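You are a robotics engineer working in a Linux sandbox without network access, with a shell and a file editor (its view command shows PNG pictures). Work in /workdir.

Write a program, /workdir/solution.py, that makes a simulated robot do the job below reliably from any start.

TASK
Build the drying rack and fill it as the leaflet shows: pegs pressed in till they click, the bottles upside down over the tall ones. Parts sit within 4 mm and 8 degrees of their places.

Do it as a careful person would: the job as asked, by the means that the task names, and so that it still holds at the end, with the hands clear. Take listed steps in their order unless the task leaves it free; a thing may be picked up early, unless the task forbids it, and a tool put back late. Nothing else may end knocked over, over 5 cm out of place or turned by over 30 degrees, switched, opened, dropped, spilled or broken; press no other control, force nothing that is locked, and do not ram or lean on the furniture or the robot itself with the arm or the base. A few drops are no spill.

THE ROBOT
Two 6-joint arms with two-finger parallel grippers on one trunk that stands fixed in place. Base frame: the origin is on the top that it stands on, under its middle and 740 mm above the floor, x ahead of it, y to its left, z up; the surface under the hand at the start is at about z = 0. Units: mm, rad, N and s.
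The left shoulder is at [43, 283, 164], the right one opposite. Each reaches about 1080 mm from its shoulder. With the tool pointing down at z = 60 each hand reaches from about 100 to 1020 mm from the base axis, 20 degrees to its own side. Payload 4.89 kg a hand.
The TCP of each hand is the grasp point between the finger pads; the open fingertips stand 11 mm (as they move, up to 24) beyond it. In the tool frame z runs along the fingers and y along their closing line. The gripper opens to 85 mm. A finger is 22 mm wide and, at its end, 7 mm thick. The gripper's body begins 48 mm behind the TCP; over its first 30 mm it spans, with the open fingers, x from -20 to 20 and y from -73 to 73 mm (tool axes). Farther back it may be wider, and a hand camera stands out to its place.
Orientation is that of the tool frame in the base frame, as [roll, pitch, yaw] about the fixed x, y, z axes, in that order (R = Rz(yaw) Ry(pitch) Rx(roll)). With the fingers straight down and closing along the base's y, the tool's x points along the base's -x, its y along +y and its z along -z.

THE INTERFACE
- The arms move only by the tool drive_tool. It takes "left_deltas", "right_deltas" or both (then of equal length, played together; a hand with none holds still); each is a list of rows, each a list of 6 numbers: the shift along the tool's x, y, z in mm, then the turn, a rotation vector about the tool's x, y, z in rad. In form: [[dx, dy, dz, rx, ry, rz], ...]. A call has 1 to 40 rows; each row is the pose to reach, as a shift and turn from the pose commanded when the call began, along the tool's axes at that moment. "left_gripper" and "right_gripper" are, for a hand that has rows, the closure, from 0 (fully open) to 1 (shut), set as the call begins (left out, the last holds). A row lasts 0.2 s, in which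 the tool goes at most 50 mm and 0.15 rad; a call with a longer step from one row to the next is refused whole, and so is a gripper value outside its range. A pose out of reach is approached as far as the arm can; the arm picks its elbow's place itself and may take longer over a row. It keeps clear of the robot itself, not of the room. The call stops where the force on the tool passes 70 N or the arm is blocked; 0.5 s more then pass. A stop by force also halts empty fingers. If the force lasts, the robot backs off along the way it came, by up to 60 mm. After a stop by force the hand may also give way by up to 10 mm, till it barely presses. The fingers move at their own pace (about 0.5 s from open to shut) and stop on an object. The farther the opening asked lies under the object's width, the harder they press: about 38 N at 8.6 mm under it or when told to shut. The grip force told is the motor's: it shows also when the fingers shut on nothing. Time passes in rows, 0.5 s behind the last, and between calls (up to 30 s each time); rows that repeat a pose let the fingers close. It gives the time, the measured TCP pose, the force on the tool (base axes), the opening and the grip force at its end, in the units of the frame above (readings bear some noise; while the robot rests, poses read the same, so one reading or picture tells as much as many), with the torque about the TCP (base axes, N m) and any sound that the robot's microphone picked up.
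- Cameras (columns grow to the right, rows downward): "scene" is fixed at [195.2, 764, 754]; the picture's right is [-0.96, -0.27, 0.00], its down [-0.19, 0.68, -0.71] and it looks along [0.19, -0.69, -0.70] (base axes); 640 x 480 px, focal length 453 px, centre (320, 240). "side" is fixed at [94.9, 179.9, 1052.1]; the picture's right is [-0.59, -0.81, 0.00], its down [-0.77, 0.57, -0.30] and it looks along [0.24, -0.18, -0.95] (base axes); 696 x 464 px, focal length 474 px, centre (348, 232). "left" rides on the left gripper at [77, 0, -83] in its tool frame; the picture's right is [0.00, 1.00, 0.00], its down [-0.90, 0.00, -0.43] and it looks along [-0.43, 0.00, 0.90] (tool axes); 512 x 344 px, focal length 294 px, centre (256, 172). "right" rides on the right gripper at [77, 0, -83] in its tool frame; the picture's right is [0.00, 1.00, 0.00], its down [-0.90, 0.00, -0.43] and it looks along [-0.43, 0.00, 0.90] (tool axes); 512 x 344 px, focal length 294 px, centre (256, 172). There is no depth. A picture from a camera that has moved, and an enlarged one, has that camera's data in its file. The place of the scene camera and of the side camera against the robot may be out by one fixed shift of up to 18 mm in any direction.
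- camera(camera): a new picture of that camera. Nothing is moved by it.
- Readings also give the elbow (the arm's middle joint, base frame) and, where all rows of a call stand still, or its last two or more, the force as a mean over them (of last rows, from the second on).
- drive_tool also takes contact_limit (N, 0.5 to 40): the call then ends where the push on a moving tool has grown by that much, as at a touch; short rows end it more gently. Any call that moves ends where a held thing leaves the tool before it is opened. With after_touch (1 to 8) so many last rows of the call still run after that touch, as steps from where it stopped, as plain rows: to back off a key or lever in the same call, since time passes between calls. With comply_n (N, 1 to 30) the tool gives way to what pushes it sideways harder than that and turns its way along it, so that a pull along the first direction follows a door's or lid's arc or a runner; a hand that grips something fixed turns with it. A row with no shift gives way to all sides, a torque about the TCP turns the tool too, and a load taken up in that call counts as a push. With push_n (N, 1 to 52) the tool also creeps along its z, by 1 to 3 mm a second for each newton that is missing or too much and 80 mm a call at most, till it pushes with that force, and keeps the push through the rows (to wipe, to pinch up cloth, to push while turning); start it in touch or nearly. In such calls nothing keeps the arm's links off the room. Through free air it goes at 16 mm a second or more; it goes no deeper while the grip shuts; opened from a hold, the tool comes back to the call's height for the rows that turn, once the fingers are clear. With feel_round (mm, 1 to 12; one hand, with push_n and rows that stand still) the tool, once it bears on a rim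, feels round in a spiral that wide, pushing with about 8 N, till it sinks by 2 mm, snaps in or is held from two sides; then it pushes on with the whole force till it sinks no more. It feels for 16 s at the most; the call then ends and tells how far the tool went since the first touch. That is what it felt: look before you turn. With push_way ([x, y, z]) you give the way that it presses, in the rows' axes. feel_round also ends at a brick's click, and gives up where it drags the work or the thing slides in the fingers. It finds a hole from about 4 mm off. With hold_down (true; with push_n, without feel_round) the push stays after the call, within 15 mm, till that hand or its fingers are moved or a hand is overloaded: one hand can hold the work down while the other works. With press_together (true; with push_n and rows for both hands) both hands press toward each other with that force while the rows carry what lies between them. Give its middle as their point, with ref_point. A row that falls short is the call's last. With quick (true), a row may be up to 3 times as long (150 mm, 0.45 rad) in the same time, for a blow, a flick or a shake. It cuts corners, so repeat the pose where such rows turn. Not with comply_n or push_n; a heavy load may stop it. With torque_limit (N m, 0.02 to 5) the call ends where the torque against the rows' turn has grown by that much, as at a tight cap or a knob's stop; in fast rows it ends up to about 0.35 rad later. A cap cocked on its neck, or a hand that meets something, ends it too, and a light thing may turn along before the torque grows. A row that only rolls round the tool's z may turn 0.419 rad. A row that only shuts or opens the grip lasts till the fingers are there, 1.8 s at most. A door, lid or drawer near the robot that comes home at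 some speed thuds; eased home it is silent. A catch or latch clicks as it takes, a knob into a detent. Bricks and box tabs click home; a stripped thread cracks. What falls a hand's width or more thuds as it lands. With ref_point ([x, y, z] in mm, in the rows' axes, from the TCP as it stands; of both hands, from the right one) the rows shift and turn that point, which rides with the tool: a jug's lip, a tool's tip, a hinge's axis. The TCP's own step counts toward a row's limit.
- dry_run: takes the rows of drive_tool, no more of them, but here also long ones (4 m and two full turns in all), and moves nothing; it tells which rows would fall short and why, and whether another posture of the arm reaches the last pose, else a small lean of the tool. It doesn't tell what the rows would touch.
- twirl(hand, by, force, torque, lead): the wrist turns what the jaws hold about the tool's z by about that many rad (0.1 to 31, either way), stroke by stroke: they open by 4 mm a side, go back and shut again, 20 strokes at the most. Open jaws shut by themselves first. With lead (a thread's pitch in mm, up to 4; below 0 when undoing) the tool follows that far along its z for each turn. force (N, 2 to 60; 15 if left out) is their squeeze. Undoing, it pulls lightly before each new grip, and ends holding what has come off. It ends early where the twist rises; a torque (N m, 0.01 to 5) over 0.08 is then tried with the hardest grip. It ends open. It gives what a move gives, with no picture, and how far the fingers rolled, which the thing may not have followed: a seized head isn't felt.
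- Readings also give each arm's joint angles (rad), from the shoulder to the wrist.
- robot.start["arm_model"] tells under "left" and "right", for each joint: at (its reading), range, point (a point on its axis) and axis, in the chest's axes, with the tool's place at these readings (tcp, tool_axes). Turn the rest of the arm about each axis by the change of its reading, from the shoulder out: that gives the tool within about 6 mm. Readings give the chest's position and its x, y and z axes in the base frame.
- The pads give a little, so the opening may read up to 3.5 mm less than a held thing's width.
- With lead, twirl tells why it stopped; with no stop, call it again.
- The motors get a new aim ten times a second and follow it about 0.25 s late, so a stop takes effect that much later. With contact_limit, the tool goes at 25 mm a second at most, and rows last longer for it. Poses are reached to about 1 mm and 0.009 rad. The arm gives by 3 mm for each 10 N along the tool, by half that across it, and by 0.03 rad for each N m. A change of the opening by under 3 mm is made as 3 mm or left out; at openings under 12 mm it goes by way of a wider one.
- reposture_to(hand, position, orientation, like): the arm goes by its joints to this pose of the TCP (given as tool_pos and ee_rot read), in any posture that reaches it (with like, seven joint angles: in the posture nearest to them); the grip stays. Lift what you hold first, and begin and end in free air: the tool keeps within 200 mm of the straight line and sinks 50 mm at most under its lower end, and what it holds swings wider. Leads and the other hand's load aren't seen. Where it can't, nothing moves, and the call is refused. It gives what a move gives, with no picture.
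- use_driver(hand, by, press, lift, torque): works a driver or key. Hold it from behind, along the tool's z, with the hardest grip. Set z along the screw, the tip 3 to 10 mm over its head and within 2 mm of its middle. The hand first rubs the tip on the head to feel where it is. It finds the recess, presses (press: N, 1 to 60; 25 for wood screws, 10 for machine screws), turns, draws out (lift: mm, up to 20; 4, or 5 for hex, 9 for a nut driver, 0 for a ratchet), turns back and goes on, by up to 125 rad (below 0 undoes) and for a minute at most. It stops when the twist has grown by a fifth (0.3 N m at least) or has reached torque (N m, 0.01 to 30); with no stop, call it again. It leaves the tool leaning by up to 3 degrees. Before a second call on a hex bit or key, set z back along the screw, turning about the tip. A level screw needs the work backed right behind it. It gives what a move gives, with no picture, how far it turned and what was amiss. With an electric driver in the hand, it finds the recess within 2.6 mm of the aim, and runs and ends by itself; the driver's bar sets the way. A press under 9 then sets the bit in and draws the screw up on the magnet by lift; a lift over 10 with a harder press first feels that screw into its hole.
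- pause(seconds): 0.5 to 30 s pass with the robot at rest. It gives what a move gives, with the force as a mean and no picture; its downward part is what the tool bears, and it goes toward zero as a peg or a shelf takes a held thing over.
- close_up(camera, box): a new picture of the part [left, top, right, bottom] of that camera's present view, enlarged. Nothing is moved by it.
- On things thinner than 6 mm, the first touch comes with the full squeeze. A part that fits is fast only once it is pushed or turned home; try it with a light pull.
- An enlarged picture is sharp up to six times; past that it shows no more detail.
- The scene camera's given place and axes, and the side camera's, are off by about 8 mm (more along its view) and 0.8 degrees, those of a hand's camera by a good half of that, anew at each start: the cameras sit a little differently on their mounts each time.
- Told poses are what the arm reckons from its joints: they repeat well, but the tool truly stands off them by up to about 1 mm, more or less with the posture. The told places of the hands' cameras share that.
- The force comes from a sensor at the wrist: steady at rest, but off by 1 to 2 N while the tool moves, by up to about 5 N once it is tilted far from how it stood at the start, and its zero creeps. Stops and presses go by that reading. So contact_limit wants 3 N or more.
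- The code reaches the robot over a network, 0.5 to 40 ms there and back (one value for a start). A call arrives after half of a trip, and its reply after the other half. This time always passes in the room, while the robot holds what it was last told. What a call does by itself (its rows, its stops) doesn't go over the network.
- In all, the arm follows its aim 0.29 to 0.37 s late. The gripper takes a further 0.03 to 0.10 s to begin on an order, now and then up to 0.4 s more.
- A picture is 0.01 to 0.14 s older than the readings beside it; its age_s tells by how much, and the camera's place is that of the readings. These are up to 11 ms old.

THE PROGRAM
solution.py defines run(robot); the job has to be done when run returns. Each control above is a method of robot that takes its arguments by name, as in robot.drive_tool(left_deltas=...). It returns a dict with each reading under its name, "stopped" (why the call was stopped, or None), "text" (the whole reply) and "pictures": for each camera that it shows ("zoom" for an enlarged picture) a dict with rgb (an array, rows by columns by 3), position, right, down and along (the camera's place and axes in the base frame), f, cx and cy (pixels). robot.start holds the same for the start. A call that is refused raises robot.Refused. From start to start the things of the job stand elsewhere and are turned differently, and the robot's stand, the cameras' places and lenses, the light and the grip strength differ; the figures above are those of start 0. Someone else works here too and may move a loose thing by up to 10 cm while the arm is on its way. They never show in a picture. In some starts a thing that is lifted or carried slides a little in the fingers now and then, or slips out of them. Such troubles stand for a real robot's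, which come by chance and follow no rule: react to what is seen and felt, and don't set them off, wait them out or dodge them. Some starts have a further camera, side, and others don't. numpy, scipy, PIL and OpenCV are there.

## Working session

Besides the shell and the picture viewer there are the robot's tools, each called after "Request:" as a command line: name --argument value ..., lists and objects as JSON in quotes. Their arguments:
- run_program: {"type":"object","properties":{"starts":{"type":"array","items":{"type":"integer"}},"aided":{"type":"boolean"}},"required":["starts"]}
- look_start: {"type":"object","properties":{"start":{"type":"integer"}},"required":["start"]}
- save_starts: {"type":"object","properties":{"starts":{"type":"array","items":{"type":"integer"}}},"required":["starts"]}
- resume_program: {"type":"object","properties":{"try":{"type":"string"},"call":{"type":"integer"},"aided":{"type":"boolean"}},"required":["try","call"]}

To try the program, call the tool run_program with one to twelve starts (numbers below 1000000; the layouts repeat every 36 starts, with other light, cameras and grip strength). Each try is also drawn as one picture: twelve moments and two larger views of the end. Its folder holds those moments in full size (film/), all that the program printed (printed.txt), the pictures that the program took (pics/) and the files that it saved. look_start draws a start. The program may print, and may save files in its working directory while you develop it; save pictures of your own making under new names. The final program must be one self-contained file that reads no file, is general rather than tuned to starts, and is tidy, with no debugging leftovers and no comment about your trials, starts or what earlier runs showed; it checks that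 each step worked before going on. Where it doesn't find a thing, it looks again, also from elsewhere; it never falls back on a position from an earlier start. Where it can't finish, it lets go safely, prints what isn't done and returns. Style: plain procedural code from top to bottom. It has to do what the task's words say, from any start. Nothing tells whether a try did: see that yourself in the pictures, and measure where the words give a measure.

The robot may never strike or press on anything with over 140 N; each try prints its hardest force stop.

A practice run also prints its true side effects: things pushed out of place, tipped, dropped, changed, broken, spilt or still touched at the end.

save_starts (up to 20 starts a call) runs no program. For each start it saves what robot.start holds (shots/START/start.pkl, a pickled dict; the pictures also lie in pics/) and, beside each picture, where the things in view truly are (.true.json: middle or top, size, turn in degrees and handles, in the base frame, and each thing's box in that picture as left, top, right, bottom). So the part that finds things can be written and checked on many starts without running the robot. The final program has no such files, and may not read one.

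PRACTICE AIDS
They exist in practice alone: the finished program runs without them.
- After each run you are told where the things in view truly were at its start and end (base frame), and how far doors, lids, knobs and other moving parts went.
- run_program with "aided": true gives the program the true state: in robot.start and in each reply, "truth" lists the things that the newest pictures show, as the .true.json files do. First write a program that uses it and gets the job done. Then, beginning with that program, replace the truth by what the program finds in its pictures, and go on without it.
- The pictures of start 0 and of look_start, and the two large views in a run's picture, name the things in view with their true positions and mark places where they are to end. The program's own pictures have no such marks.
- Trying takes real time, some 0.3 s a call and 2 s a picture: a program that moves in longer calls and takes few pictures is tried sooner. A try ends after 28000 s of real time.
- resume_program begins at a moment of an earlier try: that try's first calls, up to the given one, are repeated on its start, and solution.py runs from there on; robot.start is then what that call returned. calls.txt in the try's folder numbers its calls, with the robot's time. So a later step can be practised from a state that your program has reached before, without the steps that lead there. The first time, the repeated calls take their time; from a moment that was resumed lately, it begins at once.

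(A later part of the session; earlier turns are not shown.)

```bash
cd /workdir; cat dev/p5_planning.py
```

```text
# ---------------------------------------------------------------- choosing how to look, grip and hand over

def viewpoint(hand, point, distance, tilt, dislike=None):
    """A posture from which a hand camera sees a point, and one for the other arm; or None.

    The line of sight is about tilt degrees off the vertical. dislike gives a cost for poses of the camera.
    """
    tilts = np.unique(np.clip(tilt + np.array([-15, 0, 15, 30]), 0, 80))
    choices = [(lean, np.sin(np.radians(lean)) * way + np.cos(np.radians(lean)) * Z, heading)
               for lean in tilts for way in ROUND[::2 if lean else 24] for heading in ROUND[::2]]
    lenses = np.array([frame(point + distance * sight, -sight, heading) for _, sight, heading in choices])
    lenses = lenses @ turn(-0.1 * X)
    joints = inverse(hand, lenses @ np.linalg.inv(CAMERA))
    costs = effort(posture(hand), joints) + np.abs([choice[0] - tilt for choice in choices]) / 6
    costs = np.where(in_range(joints), costs + (dislike(lenses) if dislike else 0), np.inf)
    order = np.argsort(costs)[:np.isfinite(costs).sum()]
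    shares, room = np.linspace(0.1, 1 - 30 / distance, 14), room_solids()
    rays = lenses[:, None, :3, 3] + shares[:, None] * (point - lenses[:, None, :3, 3])
    for parked in itertools.chain([posture(OTHER[hand])], () if job["load"][OTHER[hand]] else parkings(OTHER[hand])):
        other = other_arm(hand, parked)
        for some in np.array_split(order, len(order) // 40 + 1):
            limbs = forward(hand, joints[some])[1]
            arms = [limb_distances(rays[some], limbs[:, i]) - LIMB_RADII[i] for i in range(5)]
            some = some[(np.min(arms + [distances(rays[some], other[0])], 0) > 30 * shares).all(1)
                        & (distances(rays[some], room + other[1]) > 0).all(1)] if len(some) else some
            if len(some):
                free = leeway(hand, joints[some], FULL_GAP, room, other, travelling=True)
                good = (free[:, :4].min(1) >= 0) & (free[:, 4] > -40)
                if good.any():
                    return joints[some[good][0]], parked
    return None


def look_from(hand, point, distance, tilt, dislike=None):
    """Turn a hand camera to a point; tells whether that could be done."""
    found = None if job["load"][hand] else viewpoint(hand, np.array(point, float), distance, tilt, dislike)
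    return found is not None and try_travel(hand, found[0], FULL_GAP, found[1])


@functools.lru_cache(None)
def grips(kind):
    """Ways to hold a part: its poses in the tool frame, and for each how poor the hold is, the angle in degrees
    by which the tool is off the top of the part, and how much of the top is left free."""
    tip = fingertip(WIDTH[kind])
    if kind == "deck":
        poses = np.array([frame((0, 0, tip + height), -Z, side * Y) for height in (9, 15, 20) for side in (1, -1)])
        return poses @ turn(0 * Z, -np.mean(TAB[0]) * X), np.arange(6) // 2, np.zeros(6), np.zeros(6)
    if kind == "seal":
        poses = np.array([frame((0, 0, tip - depth), -Z) for depth in (6.0, 2.7, 2.0, 0.0)])
        return poses, np.array([0, 6, 10, 20]), np.zeros(4), np.zeros(4)
    length, (low, high) = LENGTH[kind], SHANK[kind]
    pitches = np.array([0, 180] + [side * pitch for pitch in (15, 30, 45, 55, 65, 78, 90, 102, 115, 125, 135, 150, 165)
                                   for side in (1, -1)])
    depths = np.r_[-4:6, 7, 10, 14, 18] if RADIUS[kind] < 8 else np.r_[0:5, 6, 9, 12, 15, 18, 22]
    choices = np.array(list(itertools.product(pitches, np.arange(0, length + 1, max(length // 16, 2)), depths)), float)
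    pitch, height, depth = choices.T
    axes = np.outer(np.sin(np.radians(pitch)), X) - np.outer(np.cos(np.radians(pitch)), Z)
    places = np.outer(tip - depth, Z) + (length / 2 - height)[:, None] * axes
    _, first = np.unique(np.column_stack([pitch, places]).round(), axis=0, return_index=True)
    poses = turn(np.outer(np.pi - np.radians(pitch[first]), Y), places[first])
    heights = np.arange(low + 0.25, high, 0.5)
    line = apply(poses, np.outer(heights - length / 2, Z))
    covered = (np.abs(line[..., 0]) < 10.5) & (line[..., 2] < tip - 0.7) & (line[..., 2] > tip - 36)
    bite, middle = covered.sum(1) / 2, (covered * heights).sum(1) / np.maximum(covered.sum(1), 1)
    inside = np.where(covered, np.minimum(tip - line[..., 2], 11 - np.abs(line[..., 0])), 0).max(1)
    mean_depth = (covered * (tip - line[..., 2])).sum(1) / np.maximum(covered.sum(1), 1)
    local = np.linalg.inv(poses)
    palm = palm_room(local, WIDTH[kind], part_solids({"kind": kind, "pose": np.eye(4)}))
    free_top = length / 2 - apply(local, finger_points(WIDTH[kind])[:, :3])[..., 2].max(1)
    poor = (2.5 * np.maximum(1 - bite / min(high - low, 26), 0) + np.abs(middle - length / 2) / 60
            + 2 * np.maximum(1 - inside / min(0.7 * RADIUS[kind], 10), 0) + 2.5 * np.maximum(3 - mean_depth, 0))
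    good = (bite >= LEAST_BITE[kind]) & (inside > 2.2) & (palm > 1)
    return poses[good], poor[good], np.abs(pitch[first][good]), free_top[good]


def end_grips(kind):
    """The same for ways to hold a short part by its two ends, which only serve to move it elsewhere."""
    side, offset, depth = np.array(list(itertools.product((1, -1), np.arange(-9, 10, 1.5), np.arange(8, 14.5, 0.5)))).T
    places = np.outer(offset, X) + np.outer(fingertip(LENGTH[kind]) + RADIUS[kind] - depth, Z)
    poses = turn(np.outer(side * np.pi / 2, X), places)
    return poses, (offset / 7) ** 2 + np.abs(12.5 - depth) / 2, np.full(len(side), 90.0), np.zeros(len(side))


def width_in(kind, grip):
    """The width of a part between the pads."""
    return LENGTH[kind] if abs(grip[1, 2]) > 0.7 else WIDTH[kind]


def overhang(kind, grip):
    """How far the fingertips stand out beyond a seal that they hold."""
    return max(fingertip(WIDTH[kind]) - grip[2, 3] - LENGTH[kind] / 2, 0) if kind == "seal" else 0


def lead_in(pose, rise):
    """Poses of the tool from a part's place outward: straight up first, then back along the tool."""
    ups = np.array([up * Z for up in np.linspace(0, rise, int(rise / 16) + 2)])
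    backs = rise * Z - np.outer(np.linspace(0, max(115 - rise, 20), 4)[1:], pose[:3, 2])
    return np.array([shifted(pose, offset) for offset in np.r_[ups, backs]])


def reaches(hand, poses, opening, room):
    """The postures of an arm along these poses, and one for the other arm; or None if it cannot go there."""
    joints = inverse(hand, poses)
    if in_range(joints).all() and leeway(hand, joints, opening, room).min() >= 0:
        parked = aside(hand, joints, opening)
        if parked is not None:
            return joints, parked
    return None


def finger_room(poses, opening, solids):
    """How far the fingers at each pose are from the solids."""
    return distances(apply(poses, finger_points(opening)[:, :3]), solids).min(1)


def palm_room(poses, opening, solids):
    """The same for the rest of the gripper."""
    balls = hand_balls(opening)
    return (distances(apply(poses, balls[:, :3]), solids) - balls[:, 3]).min(1)


def spins(kind, count=24):
    return turn(np.outer(np.arange(1 if kind == "deck" else count) * 2 * np.pi / count, Z))


def ways_to_put(hand, kind, grip, target):
    """How a hand can bring a part that it holds to its place, the best way first."""
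    room, poses = room_solids(), shifted(target, overhang(kind, grip) * Z) @ spins(kind) @ np.linalg.inv(grip)
    joints = inverse(hand, poses)
    for play_room in (8, 4.5):
        opening = WIDTH[kind] + play_room
        spare = finger_room(shifted(poses, 1.5 * Z), opening + 6, room)
        costs = np.where(in_range(joints), effort(posture(hand), joints) - 0.5 * np.minimum(spare, 3), np.inf)
        for index in np.argsort(costs)[:np.isfinite(costs).sum()]:
            found = reaches(hand, shifted(lead_in(poses[index], LEAD_IN[kind]), 1.0 * Z), opening, room)
            if found is not None:
                yield {"pose": poses[index], "opening": opening, "joints": found[0], "parked": found[1]}


def tool_poses(thing, holds, room, is_cornered):
    """The poses round a loose part in which the tool comes from above and its fingertips are free.

    Gives the poses, their lean in degrees, which of the holds each is, and one number for all that are turned alike.
    """
    kind, axis = thing["kind"], thing["pose"][:3, 2]
    heading = Z if abs(axis[2]) < 0.9 else (thing["pose"] if kind == "deck" else job["board"])[:3, 0]
    count, most_lean = (72, 72) if is_cornered else (24, 62)
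    poses = (frame(place_of(thing), axis, heading) @ spins(kind, count))[:, None] @ np.linalg.inv(holds)
    lean = np.degrees(np.arccos(np.clip(-poses[..., 2, 2], -1, 1)))
    spin, hold = np.nonzero((lean < most_lean) & (np.abs(poses[..., 2, 1]) < (0.3 if kind in RINGS else 0.6)))
    width, give = width_in(kind, holds[0]), 6 * (kind == "seal")
    tips = [(x, side * (width / 2 - give), fingertip(width)) for x in (-11, 11) for side in (1, -1)]
    free = distances(apply(poses[spin, hold], tips), room + FEET).min(1) >= 0
    spin, hold = spin[free], hold[free]
    groups = spin * 1000 + np.unique(holds[:, :3, 2].round(2), axis=0, return_inverse=True)[1].ravel()[hold]
    return poses[spin, hold], lean[spin, hold], hold, groups


def spare_room(poses, opening, room):
    """How much room the open fingers have to spare at each pose; -1 where the gripper does not fit."""
    clearances = [finger_room(poses, opening, room + FEET), palm_room(poses, opening, FEET),
                  palm_room(poses, opening, room) - 3]
    return np.where(np.min(clearances, 0) < 1, -1, finger_room(shifted(poses, 3 * Z), opening + 5, room))


def uses(kind, pitch, free_top):
    """For each thing that may be done with a part once it is taken, how ill each hold is suited to that."""
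    shortfall = np.maximum(1 - free_top / min(0.4 * LENGTH.get(kind, np.inf), 40), 0)
    return {"put": np.where(pitch <= MOST_PITCH[kind], (pitch / 22) ** 2, np.inf),
            "hand over": np.where(shortfall < 0.3, 4 + 5 * shortfall, np.inf),
            "lay aside": np.full(len(pitch), 30.0)}


def ways_to_take(thing, play_room, by_ends):
    """Grips on a loose part that leave the fingers room, with the hand, the use and the cost of each."""
    kind, room = thing["kind"], room_solids(but=thing)
    holds, poor, pitch, free_top = end_grips(kind) if by_ends else grips(kind)
    is_cornered = distances(thing["pose"][None, :3, 3], FEET)[0] < 50
    poses, lean, hold, groups = tool_poses(thing, holds, room, is_cornered)
    opening = width_in(kind, holds[0]) + play_room
    cramped = (play_room < 8) + (0.4 * np.maximum(6 - finger_room(poses, opening, FEET), 0) if is_cornered else 0)
    spare, options = np.full(len(poses), np.nan), []
    for use, extra in uses(kind, pitch, free_top).items():
        costs = poor[hold] + extra[hold] + cramped + (lean / 30) ** 2 + 6 * poses[:, 2, 1] ** 2
        order = np.argsort(costs)[:np.isfinite(costs).sum()]
        for group in np.unique(groups[order]):
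            members = order[groups[order] == group]
            for some in np.array_split(members, len(members) // 12 + 1):
                new = some[np.isnan(spare[some])]
                if len(new):
                    spare[new] = spare_room(poses[new], opening, room)
                total = np.where(spare[some] > -1, costs[some] - 0.3 * np.minimum(spare[some], 2), np.inf)
                if np.isfinite(total).any():
                    best = some[np.argmin(total)]
                    options.append((total.min(), use, poses[best], holds[hold[best]]))
                    break
    ways = []
    for hand in HANDS if options else ():
        joints = inverse(hand, np.array([option[2] for option in options]))
        strains = 0.25 * effort(PARKED[0], joints) + 10 * np.maximum(0.9 - joints[:, 2], 0)
        ways += [{"cost": cost + strain, "use": use, "pose": pose, "grip": grip, "hand": hand, "opening": opening}
                 for (cost, use, pose, grip), strain, fine in zip(options, strains, in_range(joints)) if fine]
    return ways


def meeting_postures(giver, grip, path, opening, onward):
    """Postures of the giving and the taking arm from which the taker can come in along a path; or None.

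    The path is in the frame of the giver's tool. Of many places, one near the taker's onward posture is chosen.
    """
    taker, random, room = OTHER[giver], job["random"], room_solids()
    places = random.uniform(*MEETING_SPACE, (5000, 3))
    poses = turn(Rotation.random(5000, random).as_rotvec(), places) @ np.linalg.inv(grip)
    mine, yours = inverse(giver, poses), inverse(taker, poses @ path[0])
    costs = np.where(in_range(mine) & in_range(yours), effort(PARKED[0], mine) + effort(onward, yours), np.inf)
    for pose in poses[np.argsort(costs)[:min(np.isfinite(costs).sum(), 40)]]:
        mine, yours = inverse(giver, pose @ DRAWN_BACK), inverse(taker, pose @ path)
        if in_range(np.r_[mine, yours], 0.08).all():
            free = np.r_[leeway(giver, mine, opening, room, other_arm(giver, yours[0], opening)),
                         leeway(taker, yours, opening, room, other_arm(taker, mine[0], opening))]
            if free[:, 0].min() > 15 and free[:, 1:3].min() > 5 and free[:, 3].min() > 0:
                return mine[0], yours[-1]
    return None


def way_to_hand_over(giver, kind, grip, target):
    """Where and how the other hand can take a part over, so that it can then put it in; or None."""
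    taker, opening = OTHER[giver], WIDTH[kind] + 10
    holds, poor, pitch, _ = [column[grips(kind)[2] <= min(MOST_PITCH[kind], 45)] for column in grips(kind)]
    relative = ((grip @ spins(kind, 8))[:, None] @ np.linalg.inv(holds)).reshape(-1, 4, 4)
    holds, crossed = np.tile(holds, (8, 1, 1)), np.abs(relative[:, 1, 1])
    order = np.argsort(np.tile(poor + (pitch / 15) ** 2, 8) + 0.5 * crossed)
    giving = gripper_solids(np.eye(4), WIDTH[kind] + 4) + gripper_solids(np.eye(4), opening)
    tried = []
    for some in np.array_split(order, len(order) // 150 + 1):
        some = some[finger_room(relative[some], opening - 4, giving) > 2.5]
        for index in some[palm_room(relative[some], opening, giving) > 5] if len(some) else ():
            if len(tried) > 7:
                return None
            if any(np.allclose(relative[index, :3, :3], earlier, atol=0.01) for earlier in tried):
                continue
            tried.append(relative[index, :3, :3])
            put = next(ways_to_put(taker, kind, holds[index], target), None)
            postures = put and meeting_postures(giver, grip, relative[index] @ DRAWN_BACK, opening, put["joints"][-1])
            if postures:
                return {"giver": postures[0], "taker": postures[1], "grip": holds[index], "opening": opening,
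                        "relative": relative[index]}
    return None


def way_to_lay_aside(hand, kind, grip):
    """How a hand can put a part down on a free piece of the board, as steadily as its grip allows; or None."""
    room, opening = room_solids(), width_in(kind, grip) + 8
    spots = apply(job["board"], [(x, y, BOARD[2][1]) for x in range(-70, 141, 15) for y in range(-350, 351, 25)])
    upright, balls = [solid for solid in room if solid[2] + solid[14] > 7], part_balls({"kind": kind})
    clearance = distances(spots + 12 * Z, upright)
    half = np.hypot(*DECK_HALF) if kind == "deck" else LENGTH[kind] / 2 + RADIUS[kind]
    spots = spots[np.argsort(np.abs(spots[:, 1]) / 10 - np.minimum(clearance, half + 50))[:12]]
    for slope in np.radians(STEADY[kind]):
        axes = np.cos(slope) * ROUND[::2] + np.sin(slope) * Z
        parts = np.array([frame(0 * Z, axis, Z if abs(slope) < 1.5 else way) for axis, way in zip(axes, ROUND[::2])])
        poses = (parts[:, None] @ spins(kind, 24 if abs(slope) < 1.5 else 1) @ np.linalg.inv(grip)).reshape(-1, 4, 4)
        poses = poses[np.argsort(poses[:, 2, 2])[:min((poses[:, 2, 2] < -0.55).sum(), 24)]]
        height = DECK_THICKNESS if kind == "deck" else resting_height(kind, axes[0])
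        for spot, pose in itertools.product(spots, poses):
            lowest = apply(pose, finger_points(opening - 8)[:, :3])[:, 2].min()
            pose = shifted(pose, spot + max(height, -lowest) * Z)
            if (distances(apply(pose @ grip, balls[:, :3]), upright) < balls[:, 3]).any():
                continue
            found = reaches(hand, shifted(lead_in(pose, 40), 2 * Z), opening, room)
            if found is not None:
                return {"pose": pose, "opening": opening, "joints": found[0], "parked": found[1]}
    return None


def has_failed(way):
    """Whether much the same way to take a part is to blame for too many troubles."""
    return sum(tried["blame"] for tried in job["tried"] if tried["hand"] == way["hand"]
               and np.allclose(tried["pose"][:3], way["pose"][:3], atol=(0.1, 0.1, 0.1, 20))) >= 1


def can_come_in(way, kind, room):
    """Whether the arm can come in to take a part this way; if so, its rise and postures are added to the way."""
    is_cornered = distances(way["pose"][None, :3, 3], FEET)[0] < 40
    for rise in (LEAD_IN[kind], 4) if is_cornered else (LEAD_IN[kind],):
        found = reaches(way["hand"], lead_in(way["pose"], rise), way["opening"], room)
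        if found is not None:
            way.update(rise=rise, joints=found[0], parked=found[1])
            return True
    return False


def leads_on(way, thing, target):
    """Whether a part that is taken this way can then be put in, by this hand or the other."""
    kept = job["things"]
    forget(thing)
    if way["use"] == "put":
        onward = next(ways_to_put(way["hand"], thing["kind"], way["grip"], target), None)
    else:
        onward = way_to_hand_over(way["hand"], thing["kind"], way["grip"], target)
    job["things"] = kept
    return onward is not None


def plan(thing, target):
    """The best way to take a part such that it can be brought to its target, or else laid aside; or None."""
    kind, room, fallback, tries = thing["kind"], room_solids(but=thing), None, 0
    for by_ends in (False, True) if LENGTH.get(kind, FULL_GAP) < 70 else (False,):
        ways = ways_to_take(thing, 8, by_ends) + ways_to_take(thing, 4.5, by_ends)
        ways = [way for way in ways if target is not None or way["use"] == "lay aside"]
        for way in sorted(ways, key=lambda way: way["cost"]):
            is_needless = way["use"] == "hand over" and tries > 20 or way["use"] == "lay aside" and fallback
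            if is_needless or has_failed(way) or not can_come_in(way, kind, room):
                continue
            tries += way["use"] == "hand over"
            if way["use"] == "lay aside":
                fallback = way
            elif leads_on(way, thing, target):
                return way
    return fallback
```

```bash
cd /workdir; awk '$2>470' runs/053_start612347/calls.txt | awk '{printf "%s:%s:%s ", $1,$2,substr($4,1,1)}' | fold -w 200; echo; ls runs/053_start612347/pics | grep png | awk -F_ '$1>480' | tr '\n' ' ' | sed 's/_zoom.png//g'; cat runs/053_start612347/pics/751_zoom.json
```

```text
394:471.2:d 395:471.2:c 396:471.2:c 397:471.2:c 398:471.2:c 399:476.3:d 400:476.3:c 401:476.3:c 402:476.3:c 403:476.3:c 404:476.6:c 405:480.4:d 406:480.4:c 407:481.8:d 408:483.0:d 409:484.3:d 410:485.
6:d 411:488.8:d 412:490.7:d 413:492.8:d 414:498.1:d 415:504.4:d 416:509.4:d 417:510.7:d 418:510.7:c 419:510.7:c 420:512.0:d 421:515.3:d 422:517.2:d 423:518.5:d 424:519.9:d 425:521.6:d 426:521.6:c 427:
521.7:c 428:521.7:c 429:521.7:c 430:521.7:c 431:523.7:d 432:525.6:d 433:527.4:d 434:529.3:d 435:531.2:d 436:533.0:d 437:534.9:d 438:536.8:d 439:538.0:d 440:539.9:d 441:541.6:d 442:547.8:d 443:549.1:d 
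444:554.0:d 445:554.0:c 446:554.0:c 447:554.0:c 448:554.0:c 449:559.4:d 450:559.4:c 451:559.4:c 452:559.5:c 453:559.5:c 454:559.8:c 455:563.5:d 456:563.5:c 457:565.0:d 458:566.2:d 459:567.5:d 460:568.
8:d 461:572.0:d 462:573.9:d 463:576.0:d 464:579.7:d 465:582.2:d 466:582.2:c 467:582.2:c 468:582.2:c 469:582.2:c 470:584.6:d 471:584.6:c 472:584.6:c 473:584.6:c 474:584.6:c 475:587.9:d 476:587.9:c 477:
587.9:c 478:587.9:c 479:587.9:c 480:592.2:d 481:592.2:c 482:592.2:c 483:592.2:c 484:592.2:c 485:595.8:d 486:595.8:c 487:595.8:c 488:595.8:c 489:595.9:c 490:599.2:d 491:599.2:c 492:599.2:c 493:599.2:c 
494:599.2:c 495:602.9:d 496:602.9:c 497:603.0:c 498:603.0:c 499:603.0:c 500:606.9:d 501:606.9:c 502:606.9:c 503:606.9:c 504:607.0:c 505:611.0:d 506:611.0:c 507:611.0:c 508:611.0:c 509:611.0:c 510:617.
5:d 511:617.5:c 512:617.6:c 513:617.6:c 514:617.6:c 515:620.2:d 516:620.2:c 517:620.2:c 518:620.3:c 519:620.3:c 520:622.2:d 521:622.2:c 522:622.2:c 523:622.2:c 524:622.2:c 525:625.5:d 526:625.5:c 527:
625.5:c 528:625.5:c 529:625.5:c 530:628.4:d 531:628.4:c 532:628.4:c 533:628.4:c 534:628.4:c 535:632.0:d 536:632.0:c 537:632.0:c 538:632.0:c 539:632.0:c 540:635.9:d 541:636.0:c 542:636.0:c 543:636.0:c 
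544:636.0:c 545:639.8:d 546:639.8:c 547:639.8:c 548:639.8:c 549:639.8:c 550:643.2:d 551:643.2:c 552:643.2:c 553:643.2:c 554:643.2:c 555:645.8:d 556:645.8:c 557:645.8:c 558:645.8:c 559:645.8:c 560:648.
5:d 561:648.5:c 562:648.5:c 563:648.5:c 564:648.5:c 565:651.6:d 566:651.6:c 567:651.6:c 568:651.6:c 569:651.6:c 570:654.1:d 571:654.2:c 572:654.2:c 573:654.2:c 574:654.2:c 575:657.4:d 576:657.4:c 577:
657.4:c 578:657.5:c 579:657.5:c 580:661.2:d 581:661.2:c 582:661.2:c 583:661.2:c 584:661.2:c 585:664.3:d 586:664.3:c 587:664.3:c 588:664.4:c 589:664.4:c 590:668.5:d 591:668.5:c 592:668.5:c 593:668.5:c 
594:668.5:c 595:671.5:d 596:671.5:c 597:671.5:c 598:671.5:c 599:671.5:c 600:675.0:d 601:675.1:c 602:675.1:c 603:675.1:c 604:675.1:c 605:680.0:d 606:680.0:c 607:680.1:c 608:680.1:c 609:680.1:c 610:683.
1:d 611:683.1:c 612:683.1:c 613:683.1:c 614:683.1:c 615:685.8:d 616:685.8:c 617:685.8:c 618:685.8:c 619:685.8:c 620:691.2:d 621:691.2:c 622:691.2:c 623:691.2:c 624:691.2:c 625:693.7:d 626:693.7:c 627:
693.7:c 628:693.7:c 629:693.7:c 630:695.9:d 631:695.9:c 632:695.9:c 633:695.9:c 634:695.9:c 635:698.6:d 636:698.6:c 637:698.6:c 638:698.6:c 639:698.6:c 640:702.5:d 641:702.5:c 642:702.5:c 643:702.6:c 
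644:702.6:c 645:706.0:d 646:706.0:c 647:706.0:c 648:706.0:c 649:706.0:c 650:711.6:d 651:716.1:d 652:716.1:c 653:716.1:c 654:716.1:c 655:716.2:c 656:718.9:d 657:718.9:c 658:718.9:c 659:718.9:c 660:718.
9:c 661:723.1:d 662:723.1:c 663:723.1:c 664:723.1:c 665:723.1:c 666:725.7:d 667:728.6:d 668:728.6:c 669:728.6:c 670:728.6:c 671:728.7:c 672:732.3:d 673:732.3:c 674:732.3:c 675:732.3:c 676:732.3:c 677:
736.1:d 678:736.1:c 679:736.1:c 680:736.2:c 681:736.2:c 682:741.0:d 683:743.9:d 684:743.9:c 685:743.9:c 686:743.9:c 687:743.9:c 688:747.7:d 689:747.7:c 690:747.7:c 691:747.7:c 692:747.8:c 693:751.0:d 
694:751.0:c 695:751.0:c 696:751.0:c 697:751.0:c 698:754.0:d 699:754.0:c 700:754.0:c 701:754.0:c 702:754.0:c 703:757.4:d 704:763.8:d 
488 489 490 491 494 495 496 497 498 500 510 511 512 513 515 516 517 518 520 521 522 523 526 527 528 529 531 532 533 534 536 537 538 539 541 542 543 544 546 547 548 549 551 552 553 554 556 557 558 559 561 562 563 564 566 567 568 569 572 573 574 575 577 578 579 580 582 583 584 585 587 588 589 590 592 593 594 595 597 598 599 600 602 603 604 605 607 608 609 610 612 613 614 615 617 618 619 620 622 623 624 625 628 629 630 631 633 634 635 636 638 639 640 641 643 644 645 646 648 649 650 651 653 654 655 656 658 659 660 661 663 664 665 666 668 669 670 671 673 674 675 676 678 679 680 681 684 685 686 687 689 690 691 692 694 695 696 697 700 701 702 703 705 706 707 708 710 711 712 713 716 717 718 719 721 722 723 724 727 728 729 730 733 734 735 736 738 739 740 741 743 744 745 746 748 749 750 751 {"position": [201.8, -1001.8, 247.1], "right": [0.9502, 0.1834, 0.2518], "down": [0.3106, -0.6185, -0.7217], "along": [0.0234, 0.7641, -0.6447], "f": 587.8, "cx": 0.0, "cy": 0.0, "age_s": 0.038}
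```

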